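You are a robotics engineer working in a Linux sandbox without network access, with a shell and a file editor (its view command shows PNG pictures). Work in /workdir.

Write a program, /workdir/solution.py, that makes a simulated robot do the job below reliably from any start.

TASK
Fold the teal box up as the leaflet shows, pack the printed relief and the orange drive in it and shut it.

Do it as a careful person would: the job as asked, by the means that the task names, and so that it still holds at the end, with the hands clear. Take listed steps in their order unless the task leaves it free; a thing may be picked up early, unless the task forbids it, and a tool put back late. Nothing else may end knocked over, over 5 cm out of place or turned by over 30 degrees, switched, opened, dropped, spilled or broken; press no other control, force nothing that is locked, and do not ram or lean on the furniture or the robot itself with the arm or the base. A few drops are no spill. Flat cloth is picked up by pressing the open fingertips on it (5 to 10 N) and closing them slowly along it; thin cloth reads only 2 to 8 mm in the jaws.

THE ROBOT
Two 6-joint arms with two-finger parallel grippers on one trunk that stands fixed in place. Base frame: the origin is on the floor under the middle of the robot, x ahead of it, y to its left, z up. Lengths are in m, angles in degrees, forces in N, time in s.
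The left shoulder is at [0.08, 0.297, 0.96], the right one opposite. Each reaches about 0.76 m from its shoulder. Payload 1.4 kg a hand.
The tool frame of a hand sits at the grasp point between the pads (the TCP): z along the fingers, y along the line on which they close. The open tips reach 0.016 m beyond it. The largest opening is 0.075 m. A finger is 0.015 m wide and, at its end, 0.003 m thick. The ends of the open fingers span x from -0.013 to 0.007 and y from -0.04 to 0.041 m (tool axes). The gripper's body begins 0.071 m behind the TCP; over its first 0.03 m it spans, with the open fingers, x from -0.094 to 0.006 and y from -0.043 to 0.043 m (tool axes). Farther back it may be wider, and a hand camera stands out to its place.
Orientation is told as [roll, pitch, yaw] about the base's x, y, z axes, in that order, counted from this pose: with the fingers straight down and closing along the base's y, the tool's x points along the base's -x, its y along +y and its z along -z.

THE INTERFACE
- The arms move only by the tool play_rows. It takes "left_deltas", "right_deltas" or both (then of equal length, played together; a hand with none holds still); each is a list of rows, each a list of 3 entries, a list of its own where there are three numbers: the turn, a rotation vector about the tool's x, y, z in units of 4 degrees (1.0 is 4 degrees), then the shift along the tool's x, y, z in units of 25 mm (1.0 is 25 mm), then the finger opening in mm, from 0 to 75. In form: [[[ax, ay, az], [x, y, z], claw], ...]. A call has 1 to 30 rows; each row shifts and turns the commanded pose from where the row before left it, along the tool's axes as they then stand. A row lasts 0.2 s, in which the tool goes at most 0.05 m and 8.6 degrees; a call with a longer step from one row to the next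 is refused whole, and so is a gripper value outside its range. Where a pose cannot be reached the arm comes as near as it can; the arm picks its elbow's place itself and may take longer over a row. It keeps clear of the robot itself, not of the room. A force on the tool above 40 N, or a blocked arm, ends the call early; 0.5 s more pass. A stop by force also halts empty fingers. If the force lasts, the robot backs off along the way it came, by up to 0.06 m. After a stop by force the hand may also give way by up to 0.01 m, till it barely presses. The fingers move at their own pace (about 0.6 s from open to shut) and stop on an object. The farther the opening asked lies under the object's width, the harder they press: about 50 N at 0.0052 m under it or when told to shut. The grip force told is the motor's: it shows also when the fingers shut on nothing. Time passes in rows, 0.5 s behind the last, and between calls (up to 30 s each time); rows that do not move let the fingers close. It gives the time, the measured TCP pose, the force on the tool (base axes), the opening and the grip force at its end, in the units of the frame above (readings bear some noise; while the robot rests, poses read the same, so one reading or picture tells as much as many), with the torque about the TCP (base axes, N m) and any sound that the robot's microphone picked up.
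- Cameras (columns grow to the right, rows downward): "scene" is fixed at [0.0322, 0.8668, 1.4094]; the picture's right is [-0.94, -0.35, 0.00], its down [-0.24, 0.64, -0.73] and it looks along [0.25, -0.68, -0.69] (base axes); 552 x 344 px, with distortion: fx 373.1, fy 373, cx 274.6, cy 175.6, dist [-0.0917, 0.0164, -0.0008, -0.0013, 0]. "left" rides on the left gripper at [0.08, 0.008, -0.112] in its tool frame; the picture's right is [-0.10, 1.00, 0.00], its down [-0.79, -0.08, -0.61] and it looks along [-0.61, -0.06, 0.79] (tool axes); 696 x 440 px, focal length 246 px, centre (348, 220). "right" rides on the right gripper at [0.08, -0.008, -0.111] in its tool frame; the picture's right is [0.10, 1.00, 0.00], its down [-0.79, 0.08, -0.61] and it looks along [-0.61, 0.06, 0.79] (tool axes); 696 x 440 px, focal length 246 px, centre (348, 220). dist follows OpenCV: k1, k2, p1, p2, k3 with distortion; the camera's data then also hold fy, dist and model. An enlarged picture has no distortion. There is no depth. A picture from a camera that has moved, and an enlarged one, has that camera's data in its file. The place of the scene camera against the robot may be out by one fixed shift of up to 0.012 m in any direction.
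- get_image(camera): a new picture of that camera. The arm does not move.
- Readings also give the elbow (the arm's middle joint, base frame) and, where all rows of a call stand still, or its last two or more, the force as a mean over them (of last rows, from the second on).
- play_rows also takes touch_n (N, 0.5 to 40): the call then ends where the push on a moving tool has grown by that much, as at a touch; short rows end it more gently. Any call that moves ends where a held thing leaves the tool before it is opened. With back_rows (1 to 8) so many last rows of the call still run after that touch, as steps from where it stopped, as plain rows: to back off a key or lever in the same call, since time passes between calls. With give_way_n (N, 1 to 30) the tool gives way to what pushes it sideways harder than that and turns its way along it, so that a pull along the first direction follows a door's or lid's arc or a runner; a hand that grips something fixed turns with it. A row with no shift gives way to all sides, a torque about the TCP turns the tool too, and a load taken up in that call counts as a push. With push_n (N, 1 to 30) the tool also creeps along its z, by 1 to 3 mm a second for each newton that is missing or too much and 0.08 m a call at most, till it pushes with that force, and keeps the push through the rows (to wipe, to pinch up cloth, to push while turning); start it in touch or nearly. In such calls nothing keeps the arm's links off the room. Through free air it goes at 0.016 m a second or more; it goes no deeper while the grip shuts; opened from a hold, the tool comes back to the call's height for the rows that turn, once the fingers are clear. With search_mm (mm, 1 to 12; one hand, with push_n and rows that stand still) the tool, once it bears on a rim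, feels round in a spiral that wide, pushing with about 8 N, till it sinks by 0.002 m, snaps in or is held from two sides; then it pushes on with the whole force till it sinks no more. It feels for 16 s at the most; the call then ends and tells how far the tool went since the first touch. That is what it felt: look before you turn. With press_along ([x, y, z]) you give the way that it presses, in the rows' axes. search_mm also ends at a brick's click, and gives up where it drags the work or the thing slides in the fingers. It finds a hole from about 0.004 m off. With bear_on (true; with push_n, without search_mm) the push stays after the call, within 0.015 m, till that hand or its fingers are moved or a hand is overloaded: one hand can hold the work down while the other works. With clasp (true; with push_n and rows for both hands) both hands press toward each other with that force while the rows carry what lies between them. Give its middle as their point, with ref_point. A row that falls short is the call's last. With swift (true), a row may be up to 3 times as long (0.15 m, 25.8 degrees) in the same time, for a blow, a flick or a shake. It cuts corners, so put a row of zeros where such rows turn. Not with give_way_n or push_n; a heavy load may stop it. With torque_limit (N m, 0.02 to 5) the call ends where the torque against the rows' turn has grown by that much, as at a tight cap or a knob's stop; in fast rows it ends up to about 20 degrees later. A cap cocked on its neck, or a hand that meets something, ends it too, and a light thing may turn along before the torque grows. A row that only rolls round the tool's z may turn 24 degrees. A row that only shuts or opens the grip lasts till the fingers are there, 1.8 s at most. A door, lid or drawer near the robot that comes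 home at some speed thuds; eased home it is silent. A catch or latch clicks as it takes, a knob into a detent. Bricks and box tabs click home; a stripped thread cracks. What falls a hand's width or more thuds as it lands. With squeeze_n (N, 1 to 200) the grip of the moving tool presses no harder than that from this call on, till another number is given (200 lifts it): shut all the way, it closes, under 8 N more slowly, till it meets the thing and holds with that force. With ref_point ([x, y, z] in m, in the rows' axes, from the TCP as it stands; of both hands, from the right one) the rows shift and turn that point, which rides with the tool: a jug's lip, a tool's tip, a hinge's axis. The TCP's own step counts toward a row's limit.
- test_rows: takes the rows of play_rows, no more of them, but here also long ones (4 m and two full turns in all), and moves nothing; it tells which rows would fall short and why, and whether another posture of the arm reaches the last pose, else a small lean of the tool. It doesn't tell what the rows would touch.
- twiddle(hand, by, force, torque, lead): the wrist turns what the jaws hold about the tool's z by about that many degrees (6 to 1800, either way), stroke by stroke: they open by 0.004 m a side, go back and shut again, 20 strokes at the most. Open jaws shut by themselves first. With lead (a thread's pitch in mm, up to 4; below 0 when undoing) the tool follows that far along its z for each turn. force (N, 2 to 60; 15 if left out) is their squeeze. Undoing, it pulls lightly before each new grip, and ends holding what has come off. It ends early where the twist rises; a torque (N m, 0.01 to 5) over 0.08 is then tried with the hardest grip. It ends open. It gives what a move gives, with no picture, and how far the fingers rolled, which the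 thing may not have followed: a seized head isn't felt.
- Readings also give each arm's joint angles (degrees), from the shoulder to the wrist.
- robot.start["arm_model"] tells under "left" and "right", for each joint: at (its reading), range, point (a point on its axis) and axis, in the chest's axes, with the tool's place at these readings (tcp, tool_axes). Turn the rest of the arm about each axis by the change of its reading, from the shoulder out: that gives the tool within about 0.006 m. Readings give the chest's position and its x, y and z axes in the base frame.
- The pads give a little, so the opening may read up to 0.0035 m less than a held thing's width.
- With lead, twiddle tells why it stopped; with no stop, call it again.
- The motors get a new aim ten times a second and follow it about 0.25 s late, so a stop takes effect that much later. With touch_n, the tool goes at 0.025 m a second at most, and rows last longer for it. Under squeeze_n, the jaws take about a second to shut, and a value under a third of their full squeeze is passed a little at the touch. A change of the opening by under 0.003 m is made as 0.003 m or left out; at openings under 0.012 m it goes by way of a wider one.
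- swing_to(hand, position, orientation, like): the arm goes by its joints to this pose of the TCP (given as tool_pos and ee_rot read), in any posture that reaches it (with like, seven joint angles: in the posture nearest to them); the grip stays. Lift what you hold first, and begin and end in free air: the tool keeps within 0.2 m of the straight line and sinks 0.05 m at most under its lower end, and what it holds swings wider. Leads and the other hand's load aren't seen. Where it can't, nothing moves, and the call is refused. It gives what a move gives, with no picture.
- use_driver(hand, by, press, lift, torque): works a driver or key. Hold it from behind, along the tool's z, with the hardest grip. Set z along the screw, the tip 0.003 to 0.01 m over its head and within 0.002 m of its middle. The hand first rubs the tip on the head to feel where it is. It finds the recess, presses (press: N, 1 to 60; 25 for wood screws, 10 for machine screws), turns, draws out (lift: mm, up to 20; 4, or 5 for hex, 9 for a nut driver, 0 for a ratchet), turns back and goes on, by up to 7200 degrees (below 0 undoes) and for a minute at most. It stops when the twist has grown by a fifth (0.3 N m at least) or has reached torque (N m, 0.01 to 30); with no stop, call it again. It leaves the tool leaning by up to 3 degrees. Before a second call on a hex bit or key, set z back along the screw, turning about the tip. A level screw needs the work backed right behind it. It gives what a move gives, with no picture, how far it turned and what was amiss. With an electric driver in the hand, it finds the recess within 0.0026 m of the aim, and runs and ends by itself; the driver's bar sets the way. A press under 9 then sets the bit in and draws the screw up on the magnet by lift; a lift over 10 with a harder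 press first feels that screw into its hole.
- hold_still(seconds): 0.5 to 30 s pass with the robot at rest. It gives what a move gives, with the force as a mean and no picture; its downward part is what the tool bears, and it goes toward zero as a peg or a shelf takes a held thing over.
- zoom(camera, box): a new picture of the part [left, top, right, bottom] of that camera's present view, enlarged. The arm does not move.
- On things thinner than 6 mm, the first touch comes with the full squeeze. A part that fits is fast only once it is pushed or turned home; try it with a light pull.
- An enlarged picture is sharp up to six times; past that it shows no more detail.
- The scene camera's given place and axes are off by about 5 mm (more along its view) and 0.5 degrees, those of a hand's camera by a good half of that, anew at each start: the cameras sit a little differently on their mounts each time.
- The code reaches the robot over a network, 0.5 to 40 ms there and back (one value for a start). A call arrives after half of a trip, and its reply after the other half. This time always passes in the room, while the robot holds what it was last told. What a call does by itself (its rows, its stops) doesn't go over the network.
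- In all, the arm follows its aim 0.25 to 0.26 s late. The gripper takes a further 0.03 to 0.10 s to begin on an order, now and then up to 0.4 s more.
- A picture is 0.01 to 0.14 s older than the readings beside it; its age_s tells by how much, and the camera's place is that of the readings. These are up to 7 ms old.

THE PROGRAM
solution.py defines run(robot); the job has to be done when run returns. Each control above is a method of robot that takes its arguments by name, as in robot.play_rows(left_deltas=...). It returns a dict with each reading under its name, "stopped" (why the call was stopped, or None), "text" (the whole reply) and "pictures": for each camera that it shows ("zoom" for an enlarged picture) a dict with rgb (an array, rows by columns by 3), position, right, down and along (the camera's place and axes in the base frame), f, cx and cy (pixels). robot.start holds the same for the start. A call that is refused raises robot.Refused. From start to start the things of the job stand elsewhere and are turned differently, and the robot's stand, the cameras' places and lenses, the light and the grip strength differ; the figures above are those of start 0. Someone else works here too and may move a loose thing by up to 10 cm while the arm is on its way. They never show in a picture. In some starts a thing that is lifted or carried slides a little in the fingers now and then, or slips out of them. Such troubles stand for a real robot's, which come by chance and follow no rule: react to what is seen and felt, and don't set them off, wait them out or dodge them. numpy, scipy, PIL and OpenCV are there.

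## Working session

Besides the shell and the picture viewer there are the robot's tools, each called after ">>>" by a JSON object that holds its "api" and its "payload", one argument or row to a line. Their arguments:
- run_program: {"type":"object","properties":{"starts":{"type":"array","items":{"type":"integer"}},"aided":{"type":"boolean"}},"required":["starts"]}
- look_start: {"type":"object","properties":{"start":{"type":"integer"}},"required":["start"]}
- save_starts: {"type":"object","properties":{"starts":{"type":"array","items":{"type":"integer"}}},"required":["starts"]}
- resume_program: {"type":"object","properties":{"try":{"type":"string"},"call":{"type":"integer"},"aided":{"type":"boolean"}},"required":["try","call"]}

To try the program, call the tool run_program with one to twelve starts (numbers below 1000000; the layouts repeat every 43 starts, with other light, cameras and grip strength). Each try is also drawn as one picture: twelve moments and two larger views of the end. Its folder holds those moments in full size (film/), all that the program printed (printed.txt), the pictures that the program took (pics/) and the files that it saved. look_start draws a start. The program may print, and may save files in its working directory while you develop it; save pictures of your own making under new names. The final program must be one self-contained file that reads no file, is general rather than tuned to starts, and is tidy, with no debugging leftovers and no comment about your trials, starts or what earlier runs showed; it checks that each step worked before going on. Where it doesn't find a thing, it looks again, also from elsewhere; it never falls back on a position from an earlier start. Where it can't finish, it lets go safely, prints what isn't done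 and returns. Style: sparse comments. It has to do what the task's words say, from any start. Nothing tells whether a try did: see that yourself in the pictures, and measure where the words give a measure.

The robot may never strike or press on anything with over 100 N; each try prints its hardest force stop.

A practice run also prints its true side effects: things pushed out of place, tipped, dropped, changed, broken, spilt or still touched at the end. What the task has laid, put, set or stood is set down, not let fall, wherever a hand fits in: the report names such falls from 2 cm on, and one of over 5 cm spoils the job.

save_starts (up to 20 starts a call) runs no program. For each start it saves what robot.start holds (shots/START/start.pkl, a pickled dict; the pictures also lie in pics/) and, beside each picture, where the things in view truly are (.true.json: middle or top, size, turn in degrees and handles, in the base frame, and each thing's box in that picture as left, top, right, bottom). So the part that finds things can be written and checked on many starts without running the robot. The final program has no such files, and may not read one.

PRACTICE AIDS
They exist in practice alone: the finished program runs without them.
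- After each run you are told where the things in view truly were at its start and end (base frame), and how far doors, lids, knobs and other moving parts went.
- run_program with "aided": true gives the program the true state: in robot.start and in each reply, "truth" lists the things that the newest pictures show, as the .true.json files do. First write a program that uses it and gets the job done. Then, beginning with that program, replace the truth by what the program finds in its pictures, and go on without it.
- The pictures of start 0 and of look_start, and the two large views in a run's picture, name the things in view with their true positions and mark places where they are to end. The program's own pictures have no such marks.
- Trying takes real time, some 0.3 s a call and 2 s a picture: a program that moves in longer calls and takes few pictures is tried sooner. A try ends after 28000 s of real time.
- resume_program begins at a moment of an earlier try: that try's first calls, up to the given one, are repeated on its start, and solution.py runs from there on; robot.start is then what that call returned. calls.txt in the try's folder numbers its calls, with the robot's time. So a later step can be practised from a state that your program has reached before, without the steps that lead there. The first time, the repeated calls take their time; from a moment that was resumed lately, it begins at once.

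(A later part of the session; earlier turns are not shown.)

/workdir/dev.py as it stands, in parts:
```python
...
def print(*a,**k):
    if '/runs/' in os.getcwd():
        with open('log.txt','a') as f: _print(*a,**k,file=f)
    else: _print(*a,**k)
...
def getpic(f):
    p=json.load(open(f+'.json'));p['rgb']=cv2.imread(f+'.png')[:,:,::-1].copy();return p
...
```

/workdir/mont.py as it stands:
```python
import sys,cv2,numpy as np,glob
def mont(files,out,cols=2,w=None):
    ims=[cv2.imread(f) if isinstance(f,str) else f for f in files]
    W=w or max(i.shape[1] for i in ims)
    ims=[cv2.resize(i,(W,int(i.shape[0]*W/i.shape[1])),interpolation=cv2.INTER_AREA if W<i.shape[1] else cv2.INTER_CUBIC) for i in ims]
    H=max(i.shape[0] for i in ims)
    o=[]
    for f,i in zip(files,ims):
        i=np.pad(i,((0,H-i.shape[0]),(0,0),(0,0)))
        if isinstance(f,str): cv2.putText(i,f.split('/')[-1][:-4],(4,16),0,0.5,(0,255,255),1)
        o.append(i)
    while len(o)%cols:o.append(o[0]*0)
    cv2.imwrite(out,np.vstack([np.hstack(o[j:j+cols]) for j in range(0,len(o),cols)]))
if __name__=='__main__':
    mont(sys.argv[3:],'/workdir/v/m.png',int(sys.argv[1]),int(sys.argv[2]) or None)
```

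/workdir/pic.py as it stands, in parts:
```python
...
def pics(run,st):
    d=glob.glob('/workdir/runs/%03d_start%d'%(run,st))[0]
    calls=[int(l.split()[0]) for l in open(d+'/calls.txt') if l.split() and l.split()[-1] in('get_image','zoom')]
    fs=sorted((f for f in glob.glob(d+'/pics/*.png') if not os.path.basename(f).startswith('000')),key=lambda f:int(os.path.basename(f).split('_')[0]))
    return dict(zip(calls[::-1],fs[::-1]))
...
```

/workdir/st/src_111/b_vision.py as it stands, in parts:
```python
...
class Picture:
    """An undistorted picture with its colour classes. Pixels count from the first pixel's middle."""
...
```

```bash
cd /workdir && cat src/e_things.py src/b_world.py; python3 pic.py 111 25 675 677 682 685 697 701 713 721 732 746
```

```text
from d_eyes import *


class Handler(Watcher):
    """Finds, shifts and carries the things to pack."""

    def __init__(self, robot):
        super().__init__(robot)
        self.things = [Thing('relief', (118, 52, 16)), Thing('drive', (95, 52, 18))]

    def note(self, *words):
        pass

    def lift(self, arm, height, gap=None):
        self.go(arm, aim(arm.goal, gap), raised(arm.goal, max(TABLE + height - arm.goal[2, 3], 1)))

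    def lookouts(self):
        spots = ((330, -210, 0, 0), (400, -130, 22, -35), (390, -260, 22, 35), (290, -60, -6, 0), (290, -340, -6, 0),
                 (370, 60, 15, 0), (470, -200, 30, 0))
        return [self.facing(self.right, np.array([x, y, TABLE + 200]), lean, turn) for x, y, lean, turn in spots]

    def spy(self, thing, pic, eye, share=0.9):
        """Looks for the thing in one picture; true if it was seen clearly."""
        x, y = Ground.GRID[..., 0], Ground.GRID[..., 1]
        found = thing.find(pic, eye, (x > self.ground.edge) & (y > self.ground.end) & (x < 820) & (self.ground.field > -30))
        if found and (found[1] > share or thing.pose is None):
            thing.pose = found[2]
        self.note(None, thing, found)
        return bool(found) and found[1] > share and norm((found[2] - eye)[:3, 3]) < 520

    def search(self, things):
        arm, missing = self.right, list(things)
        self.lift(arm, 150, 75)
        for T in self.lookouts():
            if missing:
                self.travel(arm, T, 75)
                pic = self.picture(arm)
                missing = [thing for thing in missing if not self.spy(thing, pic, arm.eye())]
        for thing in missing:
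            if thing.pose is None:
                raise Trouble('the %s is not to be seen' % thing.name)

    def survey(self):
        """Maps the table and finds the things on it."""
        for T in self.lookouts()[:2]:
            self.travel(self.right, T, 75)
            self.picture(self.right)
        views, self.views = [(pic, arm.eye(q)) for pic, arm, q in self.views], []
        self.ground = Ground(views, self.box)
        self.search([thing for thing in self.things if not any(self.spy(thing, *view) for view in views[:-3:-1])])

    def locate(self, thing):
        """Takes a close look at the thing, and searches for it if it has gone."""
        arm = self.right
        for attempt in range(3):
            p = thing.pose[:3, 3]
            out = unit((p - arm.pivots[0]) * [1, 1, 0])
            views = [self.facing(arm, p - back * out + 130 * Z, lean, 25 * attempt)
                     for back, lean in ((0, 0), (-30, -8), (40, 12), (90, 25), (140, 35), (200, 40))]
            self.lift(arm, 110, 75)
            self.travel(arm, next((T for T in views if arm.margin(T) > 5), views[-1]), 75)
            if self.spy(thing, self.picture(arm), arm.eye(), 0.75):
                return
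            thing.pose = None
            self.search([thing])
        raise Trouble('the %s is not to be made out' % thing.name)

    def card(self, B=None):
        return apply(self.box if B is None else B, CARD.place(CARD.frames(self.angles), slice(None, None, 3)))

    def others(self, thing):
        return np.vstack([apply(other.pose, other.points) for other in self.things if other is not thing])

    def fits(self, thing, T, gap):
        """Whether the right hand has room at this pose."""
        arm, card = self.right, self.card()
        near = np.vstack([self.others(thing), card[card[:, 2] > TABLE + 8]])
        hand = apply(T, np.vstack(arm.shape(gap) + [[80, 0, -128]]))
        room = self.ground.room(hand) - min(self.ground.room(apply(thing.pose, thing.corners)), 8)
        return arm.clearance(T, gap, near) > 2 and room > 0 and hand[-1, 2] > TABLE + 45

    def grip(self, P, lean):
        return P @ pose([4 * sin(lean), 0, 6.5 + 4 * sin(lean)], rpy(0, -lean, 0))

    def grips(self, P, lean):
        """The reachable ones of the two ways to hold a thing across its width."""
        options = [self.grip(P @ pose(R=rot(Z, turn)), lean) for turn in (0, 180)]
        return [T for T in options if self.right.margin(T, raised(T, 65), T @ pose(-60 * Z)) > 7]

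    def carry(self, thing, targets, leans, height):
        """Brings the thing to the first target that can be reached. None if there is none."""
        picks = [(lean, T, gap) for gap in (75, 63) for lean in leans for T in self.grips(thing.pose, lean) if self.fits(thing, T, gap)]
        plan = next(((*pick, G) for Q in targets for pick in picks for G in self.grips(Q, pick[0]) if self.fits(thing, G, 52)), None)
        if plan is None:
            return None
        lean, T, gap, G = plan
        if self.take(thing, T, gap, lean):
            self.bring(G, lean, height)
            thing.pose = G @ inv(self.grip(np.eye(4), lean))
            self.put(G)
        return True

    def take(self, thing, T, gap, lean):
        arm, before = self.right, thing.pose
        self.travel(arm, raised(T @ pose(-60 * Z), 35), 75)
        self.go(arm, T @ pose(-60 * Z))
        if not thing.boxed():
            if not self.spy(thing, self.picture(arm), arm.eye(), 0.55):
                return False
            along, across, yaw = flat(inv(before) @ thing.pose)
            if abs(along) > 25 or abs(across) > 15 or abs(wrap(yaw, 180)) > 15:
                return False
            T = before @ pose(across * Y, rot(Z, wrap(yaw, 180))) @ inv(before) @ T
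        self.go(arm, aim(T @ pose(-32 * Z), gap))
        self.settle(arm)
        self.go(arm, T, T, pace=7)
        if arm.miss()[2] < 6:
            self.go(arm, aim(T, 55), *[aim(T, 40)] * 5, squeeze_n=40)
            if 45 < arm.opening < 56:
                self.held = T, lean
                return True
        self.go(arm, *[aim(T, gap)] * 3, T @ pose(-60 * Z))
        return False

    def bring(self, G, lean, height):
        """Carries the held thing level and low to above G."""
        arm, tilt = self.right, rpy(0, -lean, 0)
        self.go(arm, raised(arm.goal, max(G[2, 3] + height - arm.goal[2, 3], 1)), pace=15)
        way = [pose([*P[:2, 3], G[2, 3] + height], rot(Z, atan2(-P[0, 1], P[1, 1])) @ tilt) for P in self.route(arm, raised(G, height))]
        self.go(arm, *way, pace=25)
        self.settle(arm)
        if not 45 < arm.opening < 56:
            raise Trouble('a thing slipped from the fingers')

    def put(self, G):
        arm = self.right
        self.go(arm, raised(G, 12), pace=10)
        if arm.miss()[2] > 9:
            raise Trouble('a thing met something on its way down')
        self.go(arm, raised(G, -3), raised(G, -3), pace=4)
        self.held = None
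        self.go(arm, *[aim(raised(G, -1), 58)] * 4, raised(G, 25), pace=8)
        self.go(arm, raised(G, 70), aim(raised(G, 100), 75))

    def slide(self, arm, path, gap, press):
        """Presses on something with the fingertips and takes it along."""
        T, G = path[0], path[-1]
        self.travel(arm, raised(T, 75), gap)
        self.go(arm, raised(T, 10))
        self.settle(arm, 3)
        self.go(arm, raised(T, -3), aim(T, gap, -press * Z), pace=4)
        before, lead = arm.tip(), np.zeros(3)

        def toward(P, way):
            return aim(P, gap, 0.33 * press * way / max(norm(way), 3) - press * Z)

        def short():
            return (G - T - arm.tip() + before)[:3, 3] * [1, 1, 0]

        self.go(arm, toward(T, (path[1] - T)[:3, 3]), *[toward(B, (B - A)[:3, 3]) for A, B in zip(path, path[1:])])
        for _ in range(3):
            if norm(short()) > 4:
                lead += 0.7 * short()
                self.go(arm, toward(pose(lead) @ G, short()))
        G = pose(-short()) @ G
        self.go(arm, aim(G, gap, -press * Z), G, raised(G, 110))

    def pull(self, thing, targets):
        """Slides a thing that can't be gripped where it lies."""
        arm, P = self.right, thing.pose

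        def swept(Q):
            return min(thing.distance(pose(p, P[:3, :3]), self.others(thing)) for p in np.linspace(P, Q, 12)[2:, :3, 3])

        for Q in sorted(targets[:40], key=lambda Q: swept(Q) < 3)[:4]:
            for lean, turn in ((0, 0), (20, 0), (32, 90), (32, -90), (45, 90), (45, -90), (56, 90), (56, -90)):
                T = self.facing(arm, P[:3, 3] + (thing.size[2] + 2 * sin(lean)) * Z, lean, turn)
                steps = np.linspace(0, 1, int(norm((Q - P)[:3, 3]) / 12) + 2)
                path = [self.facing(arm, T[:3, 3] + t * (Q - P)[:3, 3], lean, turn) for t in steps]
                if arm.margin(*[aim(K, 0, -7 * Z) for K in (T, path[-1])], raised(T, 75)) > 6 and self.fits(thing, T, 0):
                    self.slide(arm, path, 0, 7)
                    thing.pose = pose(Q[:3, 3], P[:3, :3])
                    return
        raise Trouble('the %s is out of reach' % thing.name)

    def in_way(self, thing, P, boxes, spare=0):
        """Whether a thing at P would hinder the box on its way through these poses, or the work at the last."""
        u, v, _ = np.abs(apply(inv(boxes[-1]), apply(P, thing.points))).T - spare
        if self.angle('front') < 80 and ((u < 138) & (v < 200) | (u < 55) & (v < 238)).any():
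            return True
        gaps = [thing.distance(P, self.card(B)) for B in boxes]
        return min(gaps) < (spare or min(gaps[0], 3) - 4)

    def shelves(self, thing, boxes):
        """Free places on the table from which the thing can be packed, the handiest first."""
        places = sorted(corners(range(310, 520, 20), range(-400, -40, 20), (90, 50, 130)),
                        key=lambda p: norm((p - [400, -190, 90]) * [1, 1, 0.7]))
        found, others = [], self.others(thing)
        for Q in (planar(*p) for p in places):
            P = apply(Q, thing.corners)
            if (min(self.ground.room(P) - 15, self.ground.support(P), thing.distance(Q, others) - 18) > 12
                    and not self.in_way(thing, Q, boxes, 12) and self.grips(Q, 30)):
                found.append(Q)
            if len(found) == 25:
                break
        return found

    def shift_aside(self, thing, boxes):
        targets = self.shelves(thing, boxes)
        if not targets:
            raise Trouble('there is no room for the %s' % thing.name)
        if not self.carry(thing, targets, (10, 0, 20, 30, 38), 58 if self.angles else 36):
            self.pull(thing, targets)
        self.locate(thing)

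    def clear(self, boxes):
        for thing in sorted(self.things, key=lambda thing: thing.pose[0, 3]):
            if not thing.boxed() and self.in_way(thing, thing.pose, boxes):
                self.park(self.left)
                self.locate(thing)
                for _ in range(4):
                    if self.in_way(thing, thing.pose, boxes):
                        self.shift_aside(thing, boxes)
from b_vision import *


def corners(xs, ys, zs):
    return np.array([(x, y, z) for x in xs for y in ys for z in zs], float)


class Ground:
    """A plan of the table: its near edge, its right end, and how much room there is at each place."""
    CELL, CORNER = 5.0, np.array([50, -700])
    GRID = np.dstack([*(CORNER[:, None, None] + CELL * np.mgrid[:180, :290]), np.full((180, 290), TABLE)])

    def __init__(self, views, box):
        seen = wood = 0
        for pic, T in views:
            px = pic.project(T, self.GRID)
            near = 1 / (1 + (norm(self.GRID - T[:3, 3], axis=2) / 350) ** 4)
            seen, wood = seen + near * sample(pic.shown, px), wood + near * sample(pic.shown * pic.wood, px)
        card = np.zeros(self.GRID.shape[:2], 'u1')
        for outline in CARD.outlines():
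            cv2.fillConvexPoly(card, np.int32(self.cells(apply(box, outline)) + 0.5), 1)
        wood, known = wood > 0.55 * seen + 1e-3, (seen > 1e-2) & (card == 0)
        x, y = self.GRID[..., 0], self.GRID[..., 1]

        def begin(region, axis):
            share = (wood & region).sum(axis) / ((known & region).sum(axis) + 5)
            return np.argmax(np.convolve(share > 0.6, np.ones(10), 'valid') > 9)

        self.edge = x[begin((y > -250) & (y < 450), 1), 0]
        self.end = y[0, begin((x > self.edge + 30) & (x < self.edge + 220), 0)]
        taken = ~wood & (cv2.dilate(card, np.ones((3, 3), 'u1')) == 0) & (x > self.edge + 120) & (y > self.end + 30)
        disc = cv2.getStructuringElement(cv2.MORPH_ELLIPSE, (19, 19))
        blocked = cv2.dilate(cv2.morphologyEx(taken.astype('u1'), cv2.MORPH_OPEN, disc), np.ones((7, 7), 'u1')) & taken
        self.field = self.CELL * (cv2.distanceTransform(1 - blocked, cv2.DIST_L2, 5) - cv2.distanceTransform(blocked, cv2.DIST_L2, 5))

    def cells(self, P):
        return ((np.asarray(P)[..., :2] - self.CORNER) / self.CELL)[..., ::-1]

    def room(self, P):
        """Distance to the leaflet, which leans away."""
        return (sample(self.field, self.cells(P), 200) + 0.4 * (P[:, 2] - TABLE)).min()

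    def support(self, P):
        return (P[:, :2] - [self.edge, self.end]).min()


class Thing:
    """A block-shaped thing to pack; its pose has x along its length."""

    def __init__(self, name, size):
        self.name, self.size, self.pose = name, size, None
        length, width, height = size
        self.corners = corners((-length / 2, length / 2), (-width / 2, width / 2), (0, height))
        self.points = corners(np.linspace(-0.5, 0.5, 13) * length, np.linspace(-0.5, 0.5, 7) * width, (0, height + 5))

    def boxed(self):
        return self.pose[2, 3] > TABLE + 1

    def distance(self, T, P):
        return (np.abs(apply(inv(T), P)[:, :2]) - np.array(self.size[:2]) / 2).max(1).min()

    def evidence(self, pic):
        own = pic.orange
        if self.name == 'drive':
            count, labels = cv2.connectedComponents(own.astype('u1'))
            filled = np.zeros(own.shape, 'u1')
            for k in np.where(np.bincount(labels.ravel()) > 40)[0][1:]:
                cv2.fillConvexPoly(filled, cv2.convexHull(np.argwhere(labels == k)[:, ::-1].astype('i4')), 1)
            own = own | (filled > 0) & ~pic.wood & (pic.teal < 0.5)
        else:
            own = ~(pic.wood | pic.orange | (pic.teal > 0.5))
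        return (2 * own.astype('f4') - 1) * pic.shown

    def candidates(self, pic, T, evidence, allowed):
        plan = sample(evidence, pic.project(T, Ground.GRID + self.size[2] / 2 * Z)).astype('f4')
        yaws, scores = np.arange(0, 180, 15), []
        for yaw in yaws:
            shape = np.zeros((41, 41), 'u1')
            px = (self.corners @ rot(Z, yaw).T)[:, 1::-1] / Ground.CELL + 20
            cv2.fillConvexPoly(shape, cv2.convexHull(np.int32(16 * px)), 1, shift=4)
            pattern = 2 * shape.astype('f4') - cv2.dilate(shape, np.ones((7, 7), 'u1'))
            scores.append(cv2.filter2D(plan, -1, pattern) / np.abs(pattern).sum())
        best = np.max(scores, 0) * allowed
        for _ in range(4):
            i, j = np.unravel_index(best.argmax(), best.shape)
            if best[i, j] > 0.3:
                yield np.r_[Ground.GRID[i, j, :2], yaws[np.argmax(scores, 0)[i, j]]]
                best[max(i - 10, 0):i + 11, max(j - 10, 0):j + 11] = 0

    def find(self, pic, T, allowed, floor=0):
        """The best match of the thing's silhouette: its quality, the share of it in view, and its pose."""
        evidence, found = self.evidence(pic), []

        def cover(p, grow=1.0):
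            px = pic.outline(T, apply(raised(planar(*p), floor), self.corners * [(1 + grow) / 2, grow, 1]))
            low = np.clip(px.min(0), 0, 2000).astype(int)
            part = evidence[low[1]:max(int(px[:, 1].max()) + 2, 0), low[0]:max(int(px[:, 0].max()) + 2, 0)]
            mask = np.zeros(part.shape, 'u1')
            if part.size:
                cv2.fillConvexPoly(mask, np.int32(16 * (px - low)), 1, shift=4)
            return np.array([part[mask > 0].sum(), np.abs(part[mask > 0]).sum(), cv2.contourArea(px)])

        for p in self.candidates(pic, T, evidence, allowed):
            for step in (6, 6, 4, 4, 2, 2, 1, 1):
                p = max((p + step * d for d in corners(*[(0, -1, 1)] * 3)), key=lambda q: cover(q)[0])
            inner, ring = cover(p), cover(p, 1.5) - cover(p, 1.15)
            quality = (inner[0] / (inner[1] + 1) - ring[0] / (ring[1] + 1)) / 2
            if inner[1] > max(0.5 * inner[2], 120):
                found.append((quality, min(inner[1] / inner[2], 1), raised(planar(*p), floor)))
        return max((f for f in found if f[0] > 0.6), key=lambda f: f[0], default=None)
```

View /workdir/v/m.png

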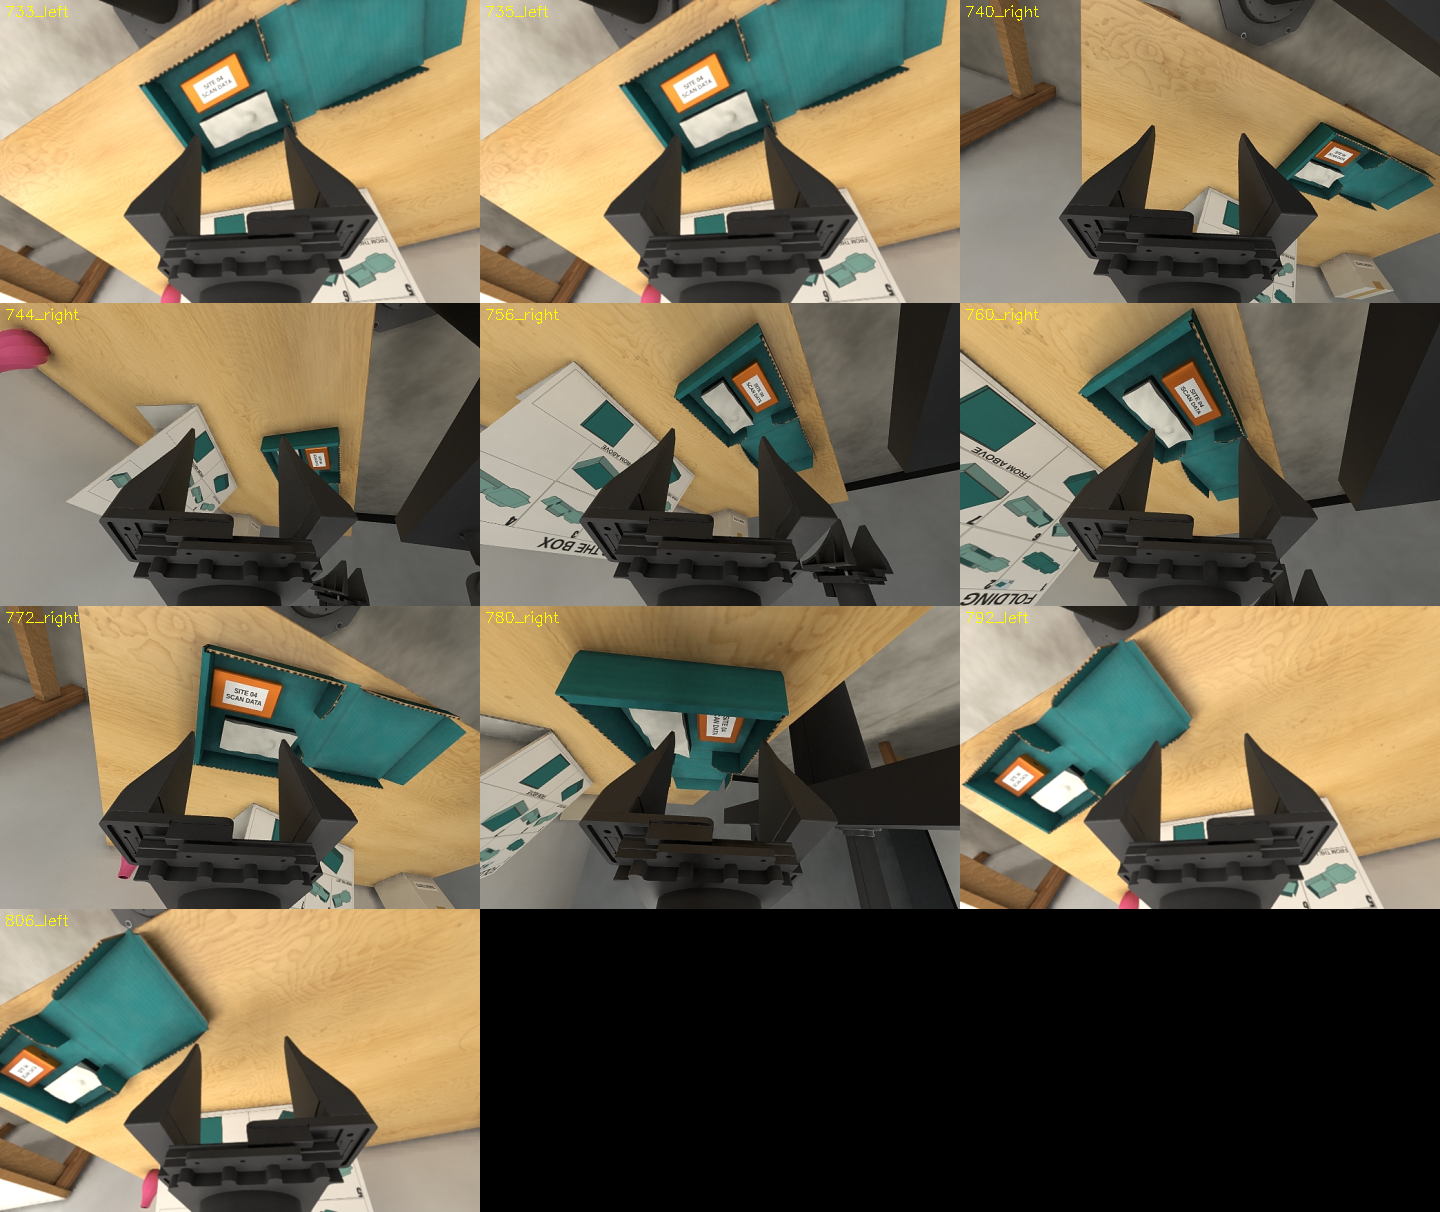

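```bash
cd /workdir && cat src/b_vision.py; cat pic.py
```

```text
from a_geom import *


class Picture:
    """An undistorted picture with its colour classes. Pixels count from the first pixel's middle."""

    def __init__(self, data):
        self.f = np.array([data['f'], data.get('fy', data['f'])])
        self.c = np.array([data['cx'], data['cy']]) - 0.5
        rgb = np.ascontiguousarray(data['rgb'])
        if data.get('dist') is not None:
            K = np.array([[self.f[0], 0, self.c[0]], [0, self.f[1], self.c[1]], [0, 0, 1]])
            rgb = cv2.undistort(rgb, K, np.array(data['dist'], float))
        axes = np.array([data['right'], data['down'], data['along']]).T
        self.T = pose(1000 * np.array(data['position']), Rotation.from_matrix(axes).as_matrix())
        self.rgb, self.shown = rgb, np.ones(rgb.shape[:2], 'f4')
        r, g, b = cv2.split(cv2.GaussianBlur(rgb.astype('f4'), (0, 0), 0.5))
        self.level = 0.5 * (g + b) - 0.72 * r
        self.teal = np.clip((np.minimum(g, 1.25 * b) - r) / (g + r + 20) / 0.16 - 0.45, 0, 1)
        grey = (self.teal < 0.5) & (r - b < 0.12 * (r + b) + 6) & (r < 105)
        robot = cv2.morphologyEx(grey.astype('u1'), cv2.MORPH_OPEN, np.ones((5, 5), 'u1'))
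        self.clear = 1 - cv2.dilate(robot, np.ones((3, 3), 'u1')).astype('f4')
        self.sort()

    def sort(self):
        """Tells wood and orange from the rest, by their tint against the table's."""
        r, g, b = cv2.split(cv2.GaussianBlur(self.rgb.astype('f4'), (0, 0), 0.8) + 6)
        red, yellow = np.log(r / g), np.log(g / b)
        likely = (red > 0.02) & (red < 0.42) & (yellow > 0.27) & (yellow < 0.75) & (g > 45)
        if likely.any():
            red, yellow, g = red - np.median(red[likely]), yellow - np.median(yellow[likely]), g / np.median(g[likely])
        self.orange = (red > 0.25) & (yellow > 0.08) & (g > 0.15)
        self.wood = (red > -0.22) & (red + yellow > -0.27) & (yellow > -0.22) & (g > 0.27) & ~self.orange

    def outline(self, T, P):
        return cv2.convexHull(np.clip(self.project(T, P), -3000, 3000).astype('f4'))[:, 0]

    def hide(self, T, P, rim=5):
        cv2.fillConvexPoly(self.shown, self.outline(T, P).astype('i4'), 0)
        cv2.polylines(self.shown, [self.outline(T, P).astype('i4')], True, 0, 2 * rim)

    def project(self, T, P):
        Q = (P - T[:3, 3]) @ T[:3, :3]
        return Q[..., :2] / np.maximum(Q[..., 2:], 1) * self.f + self.c

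    def rays(self, T, px):
        d = (np.asarray(px, float) - self.c) / self.f
        return np.concatenate([d, np.ones_like(d[..., :1])], -1) @ T[:3, :3].T

    def lift(self, T, px, z):
        d = self.rays(T, px)
        return T[:3, 3] + d * (z - T[2, 3]) / np.minimum(d[..., 2:], -1e-3)

    def inside(self, px, margin=3):
        return ((px > margin) & (px < np.array(self.teal.shape[::-1]) - 1 - margin)).all(-1)


def both(half):
    return half + [(-u, v) for u, v in half[::-1]]


def blank():
    """Panels in the box's frame (u to the right, v to the lid): parent, hinge, its way out, outlines."""
    panels = {
        'base': (None, (0, 0), (0, 1), [both([(81.5, -86.6), (81.5, 86.7)])]),
        'front': ('base', (0, -86.6), (0, -1), [both([(82.2, -129.5), (82.2, -86.6)])]),
        'top': ('front', (0, -129.5), (0, -1), [both([(78.4, -136.3), (78.4, -129.5)])]),
        'inner': ('top', (0, -136.3), (0, -1), [both([(75.4, -176.6), (78.2, -136.3)])] + [
            [(s * u, v) for u, v in ((27.5, -176.6), (29, -179.5), (60, -179.5), (61.5, -176.6))] for s in (1, -1)]),
        'back': ('base', (0, 86.7), (0, 1), [both([(81, 86.7), (81, 129.7)])]),
        'lid': ('back', (0, 129.7), (0, 1), [both([(77.1, 129.7), (77.1, 292.5)])]),
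        'flap': ('lid', (0, 292.5), (0, 1), [both([(71, 292.5), (60, 324.5)])])}
    for s, k in ((1, '+'), (-1, '-')):
        for name, parent, (u, v), (du, dv), outline in (
                ('side', 'base', (81.5, 0), (1, 0), [(81.5, -83.2), (123.3, -83.2), (123.3, 83.2), (81.5, 83.2)]),
                ('front ear', 'side' + k, (0, -83.2), (0, -1),
                 [(84, -83.2), (121.6, -83.2), (121.6, -121), (112, -138.4), (84, -138.4)]),
                ('back ear', 'side' + k, (0, 83.2), (0, 1),
                 [(84, 83.2), (121.6, 83.2), (121.6, 113), (112, 132.4), (84, 132.4)]),
                ('wing', 'lid', (77.1, 0), (1, 0),
                 [(77.1, 135), (86, 138), (97, 148), (105, 160), (110.6, 172), (110.6, 270), (77.1, 283)])):
            panels[name + k] = (parent, (s * u, v), (s * du, dv), [[(s * a, b) for a, b in outline]])
    return panels


class Card:
    """The mailer as convex plates on hinges."""
    PANELS = blank()
    NAMES = list(PANELS)

    def __init__(self):
        plates = [(i, np.array(o, float)) for i, p in enumerate(self.PANELS.values()) for o in p[3]]
        self.owner = np.array([i for i, _ in plates])
        self.planes = np.tile([0, 0, 1, -1e3], (len(plates), 9, 1))
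        self.cut = np.zeros((len(plates), 9), bool)
        edges = []
        for j, (i, o) in enumerate(plates):
            self.planes[j, :2] = [0, 0, 1, -3], [0, 0, -1, 0]
            for k, (a, b) in enumerate(zip(o, np.roll(o, -1, 0)), 2):
                t = unit(b - a)
                n = np.array([t[1], -t[0]])
                n *= np.sign(n @ (a - o.mean(0)))
                self.planes[j, k] = [*n, 0, -n @ a]
                beyond = tuple((a + b) / 2 + 0.3 * n)
                self.cut[j, k] = all(cv2.pointPolygonTest(p.astype('f4'), beyond, False) < 0 for _, p in plates)
                edges += [(*(a + t * d), z, *t, 0, i, self.cut[j, k])
                          for d in np.arange(3, norm(b - a) - 2, 4) for z in (0, 3)]
        edges = np.array(edges)
        self.points, self.along = edges[:, :3], edges[:, 3:6]
        self.panel, self.sharp = edges[:, 6].astype(int), edges[:, 7] > 0

    def outlines(self):
        return [np.c_[outline, np.zeros(len(outline))] for panel in self.PANELS.values() for outline in panel[3]]

    def frames(self, angles):
        out = {None: np.eye(4)}
        for name, (parent, at, way, _) in self.PANELS.items():
            R, p = rot((way[1], -way[0], 0), angles.get(name, 0)), np.array([*at, 1.5])
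            out[name] = out[parent] @ pose(p - R @ p, R)
        return np.array([out[name] for name in self.NAMES])

    def branch(self, names):
        """Tells which panels move with these hinges."""
        moved = set(names)
        for name, panel in self.PANELS.items():
            if panel[0] in moved:
                moved.add(name)
        return np.array([name in moved for name in self.NAMES])

    def place(self, F, index):
        G = F[self.panel[index]]
        return np.einsum('nij,nj->ni', G[:, :3, :3], self.points[index]) + G[:, :3, 3]

    def cast(self, F, eye, rays, panels=None):
        """Depth of the first hit along each ray, and whether a teal face shows there."""
        depth, teal = np.full(len(rays), np.inf, 'f4'), np.zeros(len(rays), bool)
        rays = rays.T.astype('f4')
        for planes, cut, i in zip(self.planes, self.cut, self.owner):
            if panels is None or panels[i]:
                planes = planes @ inv(F[i])
                slope = planes[:, :3].astype('f4') @ rays + np.float32(1e-9)
                t = -(planes @ np.r_[eye, 1]).astype('f4')[:, None] / slope
                enter = np.where(slope < 0, t, -1)
                near = enter.max(0)
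                hit = (near > 0) & (near < np.where(slope > 0, t, np.inf).min(0)) & (near < depth)
                depth[hit], teal[hit] = near[hit], ~cut[enter[:, hit].argmax(0)]
        return depth, teal

    def contour(self, pic, T, F):
        """The edge points where teal should end in the picture, and the normals out of the teal."""
        P = self.place(F, slice(None))
        px = pic.project(T, P)
        index = np.where(pic.inside(px) & ((P - T[:3, 3]) @ T[:3, 2] > 30))[0]
        px = px[index]
        along = np.einsum('nij,nj->ni', F[self.panel[index], :3, :3], self.along[index])
        t = pic.project(T, P[index] + along) - px
        n = t[:, ::-1] * [1, -1] / (norm(t, axis=1)[:, None] + 1e-9)
        probes = px + np.array([-2, -0.12, 0.12, 2])[:, None, None] * n
        teal = self.cast(F, T[:3, 3], pic.rays(T, probes).reshape(-1, 3))[1].reshape(4, -1)
        keep = (teal[0] == teal[1]) & (teal[1] != teal[2]) & (teal[2] == teal[3])
        return index[keep], px[keep], (n * np.where(teal[1], 1, -1)[:, None])[keep]

    def slide(self, pic, T, angles, unsure, span):
        """Coarse search for the box's place on the table."""
        F = self.frames(angles)
        index, _, n = self.contour(pic, T, F)
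        use = np.where(~self.branch(unsure)[self.panel[index]])[0]
        use = use[::len(use) // 220 + 1]
        P, n = self.place(F, index[use]), n[use]
        coarse = max(span / 40, 1)
        teal, n = cv2.GaussianBlur(pic.teal, (0, 0), 1.3 * coarse ** 1.5), 2.2 * coarse ** 1.5 * n
        steps = np.arange(-span, span + 0.1, 2.5 * coarse)
        grid = np.stack(np.meshgrid(steps, steps, [0.0]), -1).reshape(-1, 1, 3)
        best = (-np.inf, T)
        for yaw in steps[len(steps) // 2 % 2::2] / 4:
            px = pic.project(T, P @ rot(Z, yaw).T + grid)
            step = sample(teal, px - n) - sample(teal, px + n)
            score = (step * sample(pic.clear, px + n)).sum(1) - 0.02 * (norm(grid[:, 0], axis=1) + 3 * abs(yaw))
            if score.max() > best[0]:
                best = (score.max(), inv(pose(grid[score.argmax(), 0], rot(Z, yaw))) @ T)
        return best[1]

    def scan(self, pic, T, angles, options):
        """The few distinct sets of hinge angles that paint the picture best."""
        moving = self.branch(options[0])
        frames = [self.frames({**angles, **option}) for option in options]
        region = np.zeros(pic.teal.shape, 'u1')
        for F in frames:
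            px = pic.project(T, self.place(F, moving[self.panel]))
            cv2.fillConvexPoly(region, cv2.convexHull(np.clip(px, -2000, 2000).astype('i4')), 1)
        rows, cols = np.nonzero(region * (pic.clear > 0))
        pick = np.random.default_rng(0).permutation(len(rows))[:7000]
        rows, cols = rows[pick], cols[pick]
        rays, seen = pic.rays(T, np.c_[cols, rows]), pic.teal[rows, cols]
        depth, teal = self.cast(frames[0], T[:3, 3], rays, ~moving)
        costs = []
        for F in frames:
            d, t = self.cast(F, T[:3, 3], rays, moving)
            costs.append(np.abs(np.where(d < depth, t, teal) - seen).sum())
        picks = []
        for option in (options[i] for i in np.argsort(costs)):
            if len(picks) < 4 and all(max(abs(option[k] - pick[k]) for k in option) > 10 for pick in picks):
                picks.append(option)
        return picks

    def search(self, pic, T, yaws):
        """The likeliest places of the flat blank in a picture, best first."""
        cell, corner = 5.0, np.array([-100, -600])
        rows, cols = np.mgrid[:300, :230]
        px = pic.project(T, np.dstack([corner[0] + cell * cols, corner[1] + cell * rows, 0 * rows + TABLE]))
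        seen = sample((2 * pic.teal - 1) * pic.clear, px).astype('f4')
        found = []
        for yaw in yaws:
            shape = np.zeros((151, 151), 'u1')
            for outline in self.outlines():
                cv2.fillConvexPoly(shape, np.int32(16 * (outline @ rot(Z, yaw)[:2].T / cell + 75)), 1, shift=4)
            pattern = 2 * shape.astype('f4') - cv2.dilate(shape, np.ones((11, 11), 'u1'))
            _, score, _, at = cv2.minMaxLoc(cv2.filter2D(seen, -1, pattern, borderType=cv2.BORDER_CONSTANT))
            found.append((score / shape.sum(), *(corner + cell * np.array(at)), yaw))
        found.sort(reverse=True)
        rivals = [f for f in found if abs(wrap(f[3] - found[0][3])) > 150]
        return [planar(*f[1:]) for f in found[:1] + rivals[:1] if f[0] > 0.1]

    def edges(self, pic, px, n, reach):
        s = np.arange(-reach - 2, reach + 2.1, 0.5)
        line = px[:, None] + s[:, None] * n[:, None]
        level, teal, clear = sample(pic.level, line), sample(pic.teal, line), sample(pic.clear, line)
        slope = level[:, 2:-4] + level[:, 1:-5] - level[:, 4:-2] - level[:, 5:-1]
        middle, low = slope[:, 1:-1], np.minimum(teal[:, 6:-2], teal[:, 8:])
        peak = (middle >= slope[:, :-2]) & (middle >= slope[:, 2:]) & (middle > 10)
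        peak &= (teal[:, :-8] > 0.7) & (low < 0.45) & (clear[:, 8:] > 0.9) & (clear[:, 4:-4] > 0.9)
        i = np.where(peak, np.abs(s[4:-4]), 99).argmin(1)
        k = np.arange(len(px))
        a, b, c = slope[k, i], slope[k, i + 1], slope[k, i + 2]
        offset = s[4:-4][i] + 0.25 * (a - c) / np.minimum(a - 2 * b + c, -1e-3)
        return px + offset[:, None] * n, peak.any(1), clear[:, len(s) // 2 - 4:len(s) // 2 + 5].min(1) > 0.9

    def refine(self, pic, T, angles, loose, reaches, spread=(20, 20, 3, 1, 1, 5)):
        """Fits the camera's place T in the box's frame and the loose hinges to the teal edges."""
        names, angles = list(loose), dict(angles)
        prior = 1 / np.r_[spread, [loose[k] for k in names]] ** 2
        total = np.zeros(len(prior))
        for reach in reaches:
            F = self.frames(angles)
            index, px, n = self.contour(pic, T, F)
            found, ok, clear = self.edges(pic, px, n, reach)
            index, px, n, found = index[ok], px[ok], n[ok], found[ok]
            P = self.place(F, index)
            moved = [pic.project(shift(0.01 * e) @ T, P) for e in np.eye(6)]
            moved += [pic.project(T, self.place(self.frames({**angles, k: angles.get(k, 0) + 0.01}), index)) for k in names]
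            J = np.array([((m - px) * n).sum(1) / 0.01 for m in moved]).T
            r0, x = ((px - found) * n).sum(1), np.zeros(len(prior))
            for _ in range(4):
                r = r0 + J @ x
                w = np.where(self.sharp[index], 1, 0.2) / (1 + (r / (0.25 * reach)) ** 2)
                H = J.T @ (J * w[:, None])
                x = -np.linalg.solve(H + np.diag(prior), J.T @ (w * r0) + prior * total)
            total += x
            T = shift(x[:6]) @ T
            angles.update({k: angles.get(k, 0) + d for k, d in zip(names, x[6:])})
        good = np.abs(r0 + J @ x) < 1
        sd = np.sqrt(np.diag(inv(H + np.diag(prior))))
        return dict(T=T, angles=angles, count=good.sum(), share=good.sum() / max(clear.sum(), 1), H=H[:6, :6],
                    sd=dict(zip(names, sd[6:])), spread=sd[:6])

    def track(self, pic, T, angles, options=({},), span=15):
        """options: the possible angles of the hinges that may have moved far."""
        for wide in (span, 20) if span > 40 else (span,):
            T = self.slide(pic, T, angles, options[0], wide)
        loose = dict.fromkeys(angles, 2.5)
        if options[0]:
            T = self.refine(pic, T, angles, {**loose, **dict.fromkeys(options[0], 20)}, (4, 3))['T']
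            options = self.scan(pic, T, angles, options)
        fits = [self.refine(pic, T, {**angles, **option}, {**loose, **dict.fromkeys(option, 5)}, (6, 4, 3, 2, 2)) for option in options]
        return fits[np.argmax([fit['share'] - 0.02 * rank for rank, fit in enumerate(fits)])]


CARD = Card()
import sys,glob,os
from mont import mont
def pics(run,st):
    d=glob.glob('/workdir/runs/%03d_start%d'%(run,st))[0]
    calls=[int(l.split()[0]) for l in open(d+'/calls.txt') if l.split() and l.split()[-1] in('get_image','zoom')]
    fs=sorted((f for f in glob.glob(d+'/pics/*.png') if not os.path.basename(f).startswith('000')),key=lambda f:int(os.path.basename(f).split('_')[0]))
    return dict(zip(calls[::-1],fs[::-1]))
if __name__=='__main__':
    if os.path.exists('/workdir/v/m.png'): os.remove('/workdir/v/m.png')
    m=pics(int(sys.argv[1]),int(sys.argv[2]));ns=list(map(int,sys.argv[3:]))
    mont([m[n] for n in ns],'/workdir/v/m.png',min(3,len(ns)),480 if len(ns)>2 else 696)
```

```bash
cd /workdir && cat > /tmp/t.py <<'E'
from dev import *
from pic import pics
import glob
outs=[]
for st,n in ((25,677),(25,682),(25,701)):
    f=pics(111,st)[n];p=Picture(getpic(f[:-4]))
    r,g,b=cv2.split(cv2.GaussianBlur(p.rgb.astype('f4'),(0,0),.8)+6)
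    red,yel=np.log(r/g),np.log(g/b)
    likely=(red>.02)&(red<.42)&(yel>.27)&(yel<.75)&(g>45)
    print(f,np.median(red[likely]),np.median(yel[likely]),np.median(g[likely]))
    m=(red-np.median(red[likely])>.12)
    print(np.percentile(red[m]-np.median(red[likely]),[10,30,50,70,90])*100,np.percentile(yel[m]-np.median(yel[likely]),[10,30,50,70,90])*100,np.median(p.rgb[m],0))
    o=p.rgb[:,:,::-1].copy();v=np.zeros_like(o);v[p.wood]=(0,90,90);v[p.orange]=(0,120,255);v[p.teal>.5]=(120,120,0)
    outs.append(np.hstack([o,v]))
cv2.imwrite('v/m.png',np.vstack(outs))
E
cp /tmp/t.py t_.py; python3 t_.py
```

```text
/workdir/runs/111_start25/pics/735_left.png 0.20159256 0.4162017 192.71765
[14.3 16.8 19.1 24.4 47.4] [-46.9   2.1  13.1  43.3  50. ] [195.  91.  60.]
/workdir/runs/111_start25/pics/740_right.png 0.19717953 0.42487064 157.87515
[14.1 16.  17.4 19.3 31.3] [ 0.9  3.1  5.   7.4 24.1] [88. 58. 33.]
/workdir/runs/111_start25/pics/760_right.png 0.18966971 0.4181919 165.33612
[26.5 39.8 42.8 44.3 45. ] [21.9 45.2 52.9 55.8 59.5] [147.  75.  26.]
```

View /workdir/v/m.png

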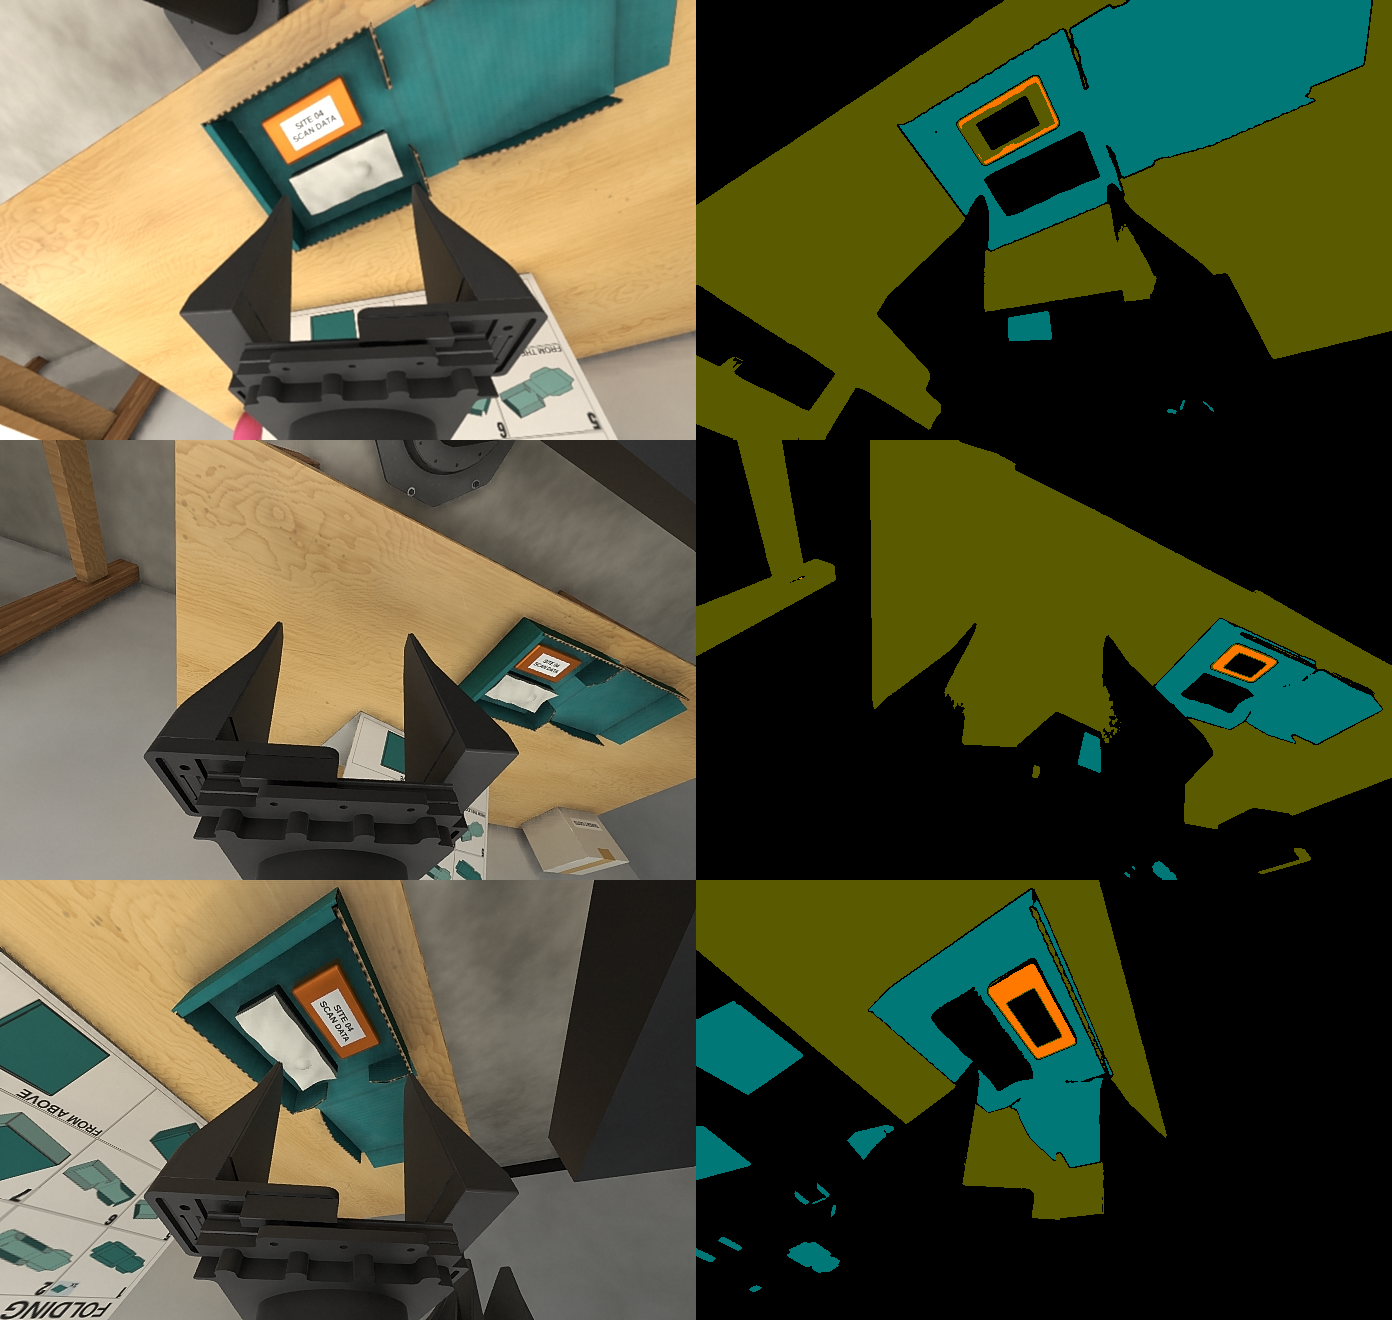

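```bash
cd /workdir && cat cs.py; python3 cs.py '111_*' wing+ | cut -c1-160 | head -70
```

```text
import re,glob,sys
for f in sorted(glob.glob('runs/%s_*/log.txt'%sys.argv[1])):
    name=None;out={};cur=''
    L=open(f).read().split('\n')
    for i,l in enumerate(L):
        m=re.match(r'\d+ >> (\S+) ?(\S*)',l)
        if m: name=m[2] if m[1]=='raise_flap' else None;continue
        if name not in sys.argv[2:]: continue
        m=re.match(r'(\d+) look l .* \S+=(-?\d+)/(-?\d+)',l)
        if m and i+3<len(L) and ' sq ' in L[i+1]:
            m=re.match(r'(\d+) look l \d+ \S+ \[([^\]]*)\] \[[^\]]*\] \S+=(-?\d+)/(-?\d+)',l)
            if int(m[4])>2 or int(m[3])>5: continue
            g=lambda s:[float(x) for x in re.findall(r'-?\d+\.?\d*',s.split(' in ',1)[1])[:9]]
            try: a,b=g(L[i+1]),g(L[i+2]);r=re.search(r'\] \S+=(-?\d+)/(-?\d+)',L[i+3])[2]
            except Exception: continue
            out.setdefault(name,[]).append('%.1f,%.1f g%d F%d>%d:%s'%(a[1],a[3],a[8],a[6],b[6],r))
    for k,v in out.items(): print(f[5:].split('/')[0].replace('start',''),k,' | '.join(v[:7]))
```

```bash
cd /workdir && grep -n ">>\|Trouble\|STOP\|ground" runs/111_start16/log.txt | cut -c1-150 | tail -50; tail -75 runs/111_start16/log.txt | cut -c1-130 | head -45
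```

```text
7:17 >> survey t=25
11:ground 130.0 -700.0 [465, 475, 480, 550]
12:24 >> fold_sides t=34
13:24 >> drag [330. 140.   0.] t=34
15:39 >> raise_flap side+ t=55
37:Trouble: the box has slid away
38:106 >> recover t=168
40:115 >> fold_sides t=184
41:115 >> drag [330. 140.   0.] t=184
43:126 >> raise_flap side+ t=205
53:154 >> drag [360. 140.   0.] t=266
55:167 >> raise_flap side- t=290
75:225 >> tuck_ears t=388
86:279 >> build_front t=498
90:290 >> raise_flap top t=516
127:398 >> raise_front t=685
143:455 >> drag [360. 140.   0.] t=774
146:477 >> roll_over t=807
151:489 STOP stopped in row 2 (right hand): the held thing left the tool; the commanded pose is now the measured one
153:493 STOP stopped in row 2 (right hand): the held thing left the tool; the commanded pose is now the measured one
161:512 >> crease_lid t=848
162:515 >> raise_flap wing+ t=853
240:787 >> raise_flap wing- t=1242
257:852 STOP 
261:Trouble: a move was cut short: out of reach
262:852 >> recover t=1332
264:862 >> crease_lid t=1346
265:864 >> drag [370. 140.   0.] t=1348
267:874 >> raise_flap wing- t=1365
290:Trouble: the wing does not stay up
291:961 >> recover t=1574
293:970 >> crease_lid t=1587
294:972 >> raise_flap wing- t=1589
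304:Trouble: the wing does not stay up
305:1016 >> recover t=1727
307:1025 >> crease_lid t=1740
308:1027 >> raise_flap wing- t=1742
318:Trouble: the wing does not stay up
808 sq in [-25.3   1.6] out [35.3  2.1] F [-0.6  1.5 20.4] gap 60.6 0 
809 roll in [-36.4   3.2] out [10.5 27.5] F [-1.7  0.1 19.2] gap 52.8 0 
814 look l 136 0.87 [342.3 139.9  -0.6] [-23.7   0.9  -0.6] w-=8/1
819 sq in [-26.2   1.7] out [36.1  2.4] F [ 1.8  1.6 17.8] gap 62.3 1 
820 roll in [-36.6   2.7] out [ 8.9 26.4] F [-0.2  1.2 20.8] gap 51.3 0 
825 look l 138 0.88 [339.9 140.6  -0.5] [-24.1   0.6  -0.5] w-=8/1
830 sq in [-24.9   2.1] out [35.4  2.7] F [ 1.6  0.1 17.3] gap 60.3 0 
831 roll in [-36.2   2.5] out [ 9.  26.1] F [-1.5  0.8 19.3] gap 51.0 0 
836 look l 124 0.86 [338.4 141.1  -0.1] [-23.6   0.1  -0.1] w-=8/1
841 sq in [-25.3   2.4] out [35.3  2.7] F [ 2.5  1.3 13.3] gap 60.6 1 
842 roll in [-35.9   1.9] out [10.9 26.4] F [-0.3 -0.4 17.7] gap 52.8 0 
847 look l 113 0.85 [336.6 142.1   0.3] [-23.4   1.1  -0.7] w-=10/1
852 STOP 
left hand out of reach, approached as far as the arm can: row 7 (row 7: the arm would meet the robot's body; short by 0.004 m and 
right_tool_pos: [0.316, -0.4254, 0.9469]
right_ee_rot: [
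Trouble: a move was cut short: out of reach
852 >> recover t=1332
862 look l 276 0.87 [340.2 142.7   2.1] [-16.8   2.7   0.1] w-=10/1
862 >> crease_lid t=1346
864 >> drag [370. 140.   0.] t=1348
874 look l 269 0.84 [371.5 140.    0.4] [-17.5   2.   -0.6] w-=10/1
874 >> raise_flap wing- t=1365
878 look l 139 0.87 [365.9 138.9   0.1] [-23.1   0.9  -0.9] w-=9/1
881 sq in [-30.    1.5] out [34.4  1.7] F [ 0.6  1.5 19.3] gap 64.4 6 
882 roll in [-36.4   2.6] out [ 9.9 27.3] F [-0.6  0.4 20.6] gap 52.5 0 
887 look l 118 0.85 [363.5 139.3   0.2] [-23.5   0.3  -0.8] w-=1/1
892 sq in [-16.    3.5] out [28.8  0.7] F [-2.4  0.3 21.7] gap 44.9 12 
893 roll in [-7.5  1.4] out [22.  15.1] F [-6.3 -1.  19.9] gap 32.5 0 w-=14
897 look l 111 0.84 [361.8 139.9   0.2] [-24.2   0.9  -0.8] w-=13/14
902 sq in [-27.7   0.9] out [33.8  1.3] F [ 0.8  1.8 20.9] gap 61.5 9 
903 roll in [-36.6   3.2] out [ 7.7 26.8] F [-0.6  0.6 20.1] gap 50.2 0 w-=63
908 look l 115 0.88 [361.1 139.6   0.1] [-23.9   0.6  -0.9] w-=32/33
913 sq in [-35.4   1.3] out [29.   1.2] F [ 1.4 -0.2 17. ] gap 64.4 7 w-=34
914 roll in [-39.5   2.5] out [-2.3 22.6] F [ 0.3  0.5 18.7] gap 42.3 2 w-=96
915 over in [-34.9   2.6] out [-13.4  14.6] F [-1.2  0.7 20.3] gap 24.6 2 w-=122
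920 look l 111 0.87 [360.5 140.2   0.4] [-23.5   1.2  -0.6] w-=71/72
924 overfold in [-39.8   1.9] out [-7.  10.6] F [ 1.4  0.7 14.1] gap 33.9 4 w-=109
929 look l 107 0.91 [359.8 139.5  -0.5] [-24.2   0.5  -0.5] w-=71/71
935 overfold in [-39.4   2.4] out [-6.9  9.8] F [ 2.   0.  14.9] gap 33.3 4 w-=105
940 look l 105 0.88 [359.8 138.7  -1.2] [-24.2   0.7  -0.2] w-=71/72
946 overfold in [-39.6   1.9] out [-7.1  8. ] F [ 0.4  0.6 15.9] gap 33.1 5 w-=102
951 look l 106 0.88 [360.7 138.3  -1.9] [-24.3   1.3  -0.9] w-=71/72
956 overfold in [-37.8   2.2] out [-5.6  8.5] F [ 1.4  1.2 17.2] gap 32.8 5 top=82
961 look l 110 0.92 [361.  137.   -2.6] [-24.    1.   -0.6] w-=71/72
```

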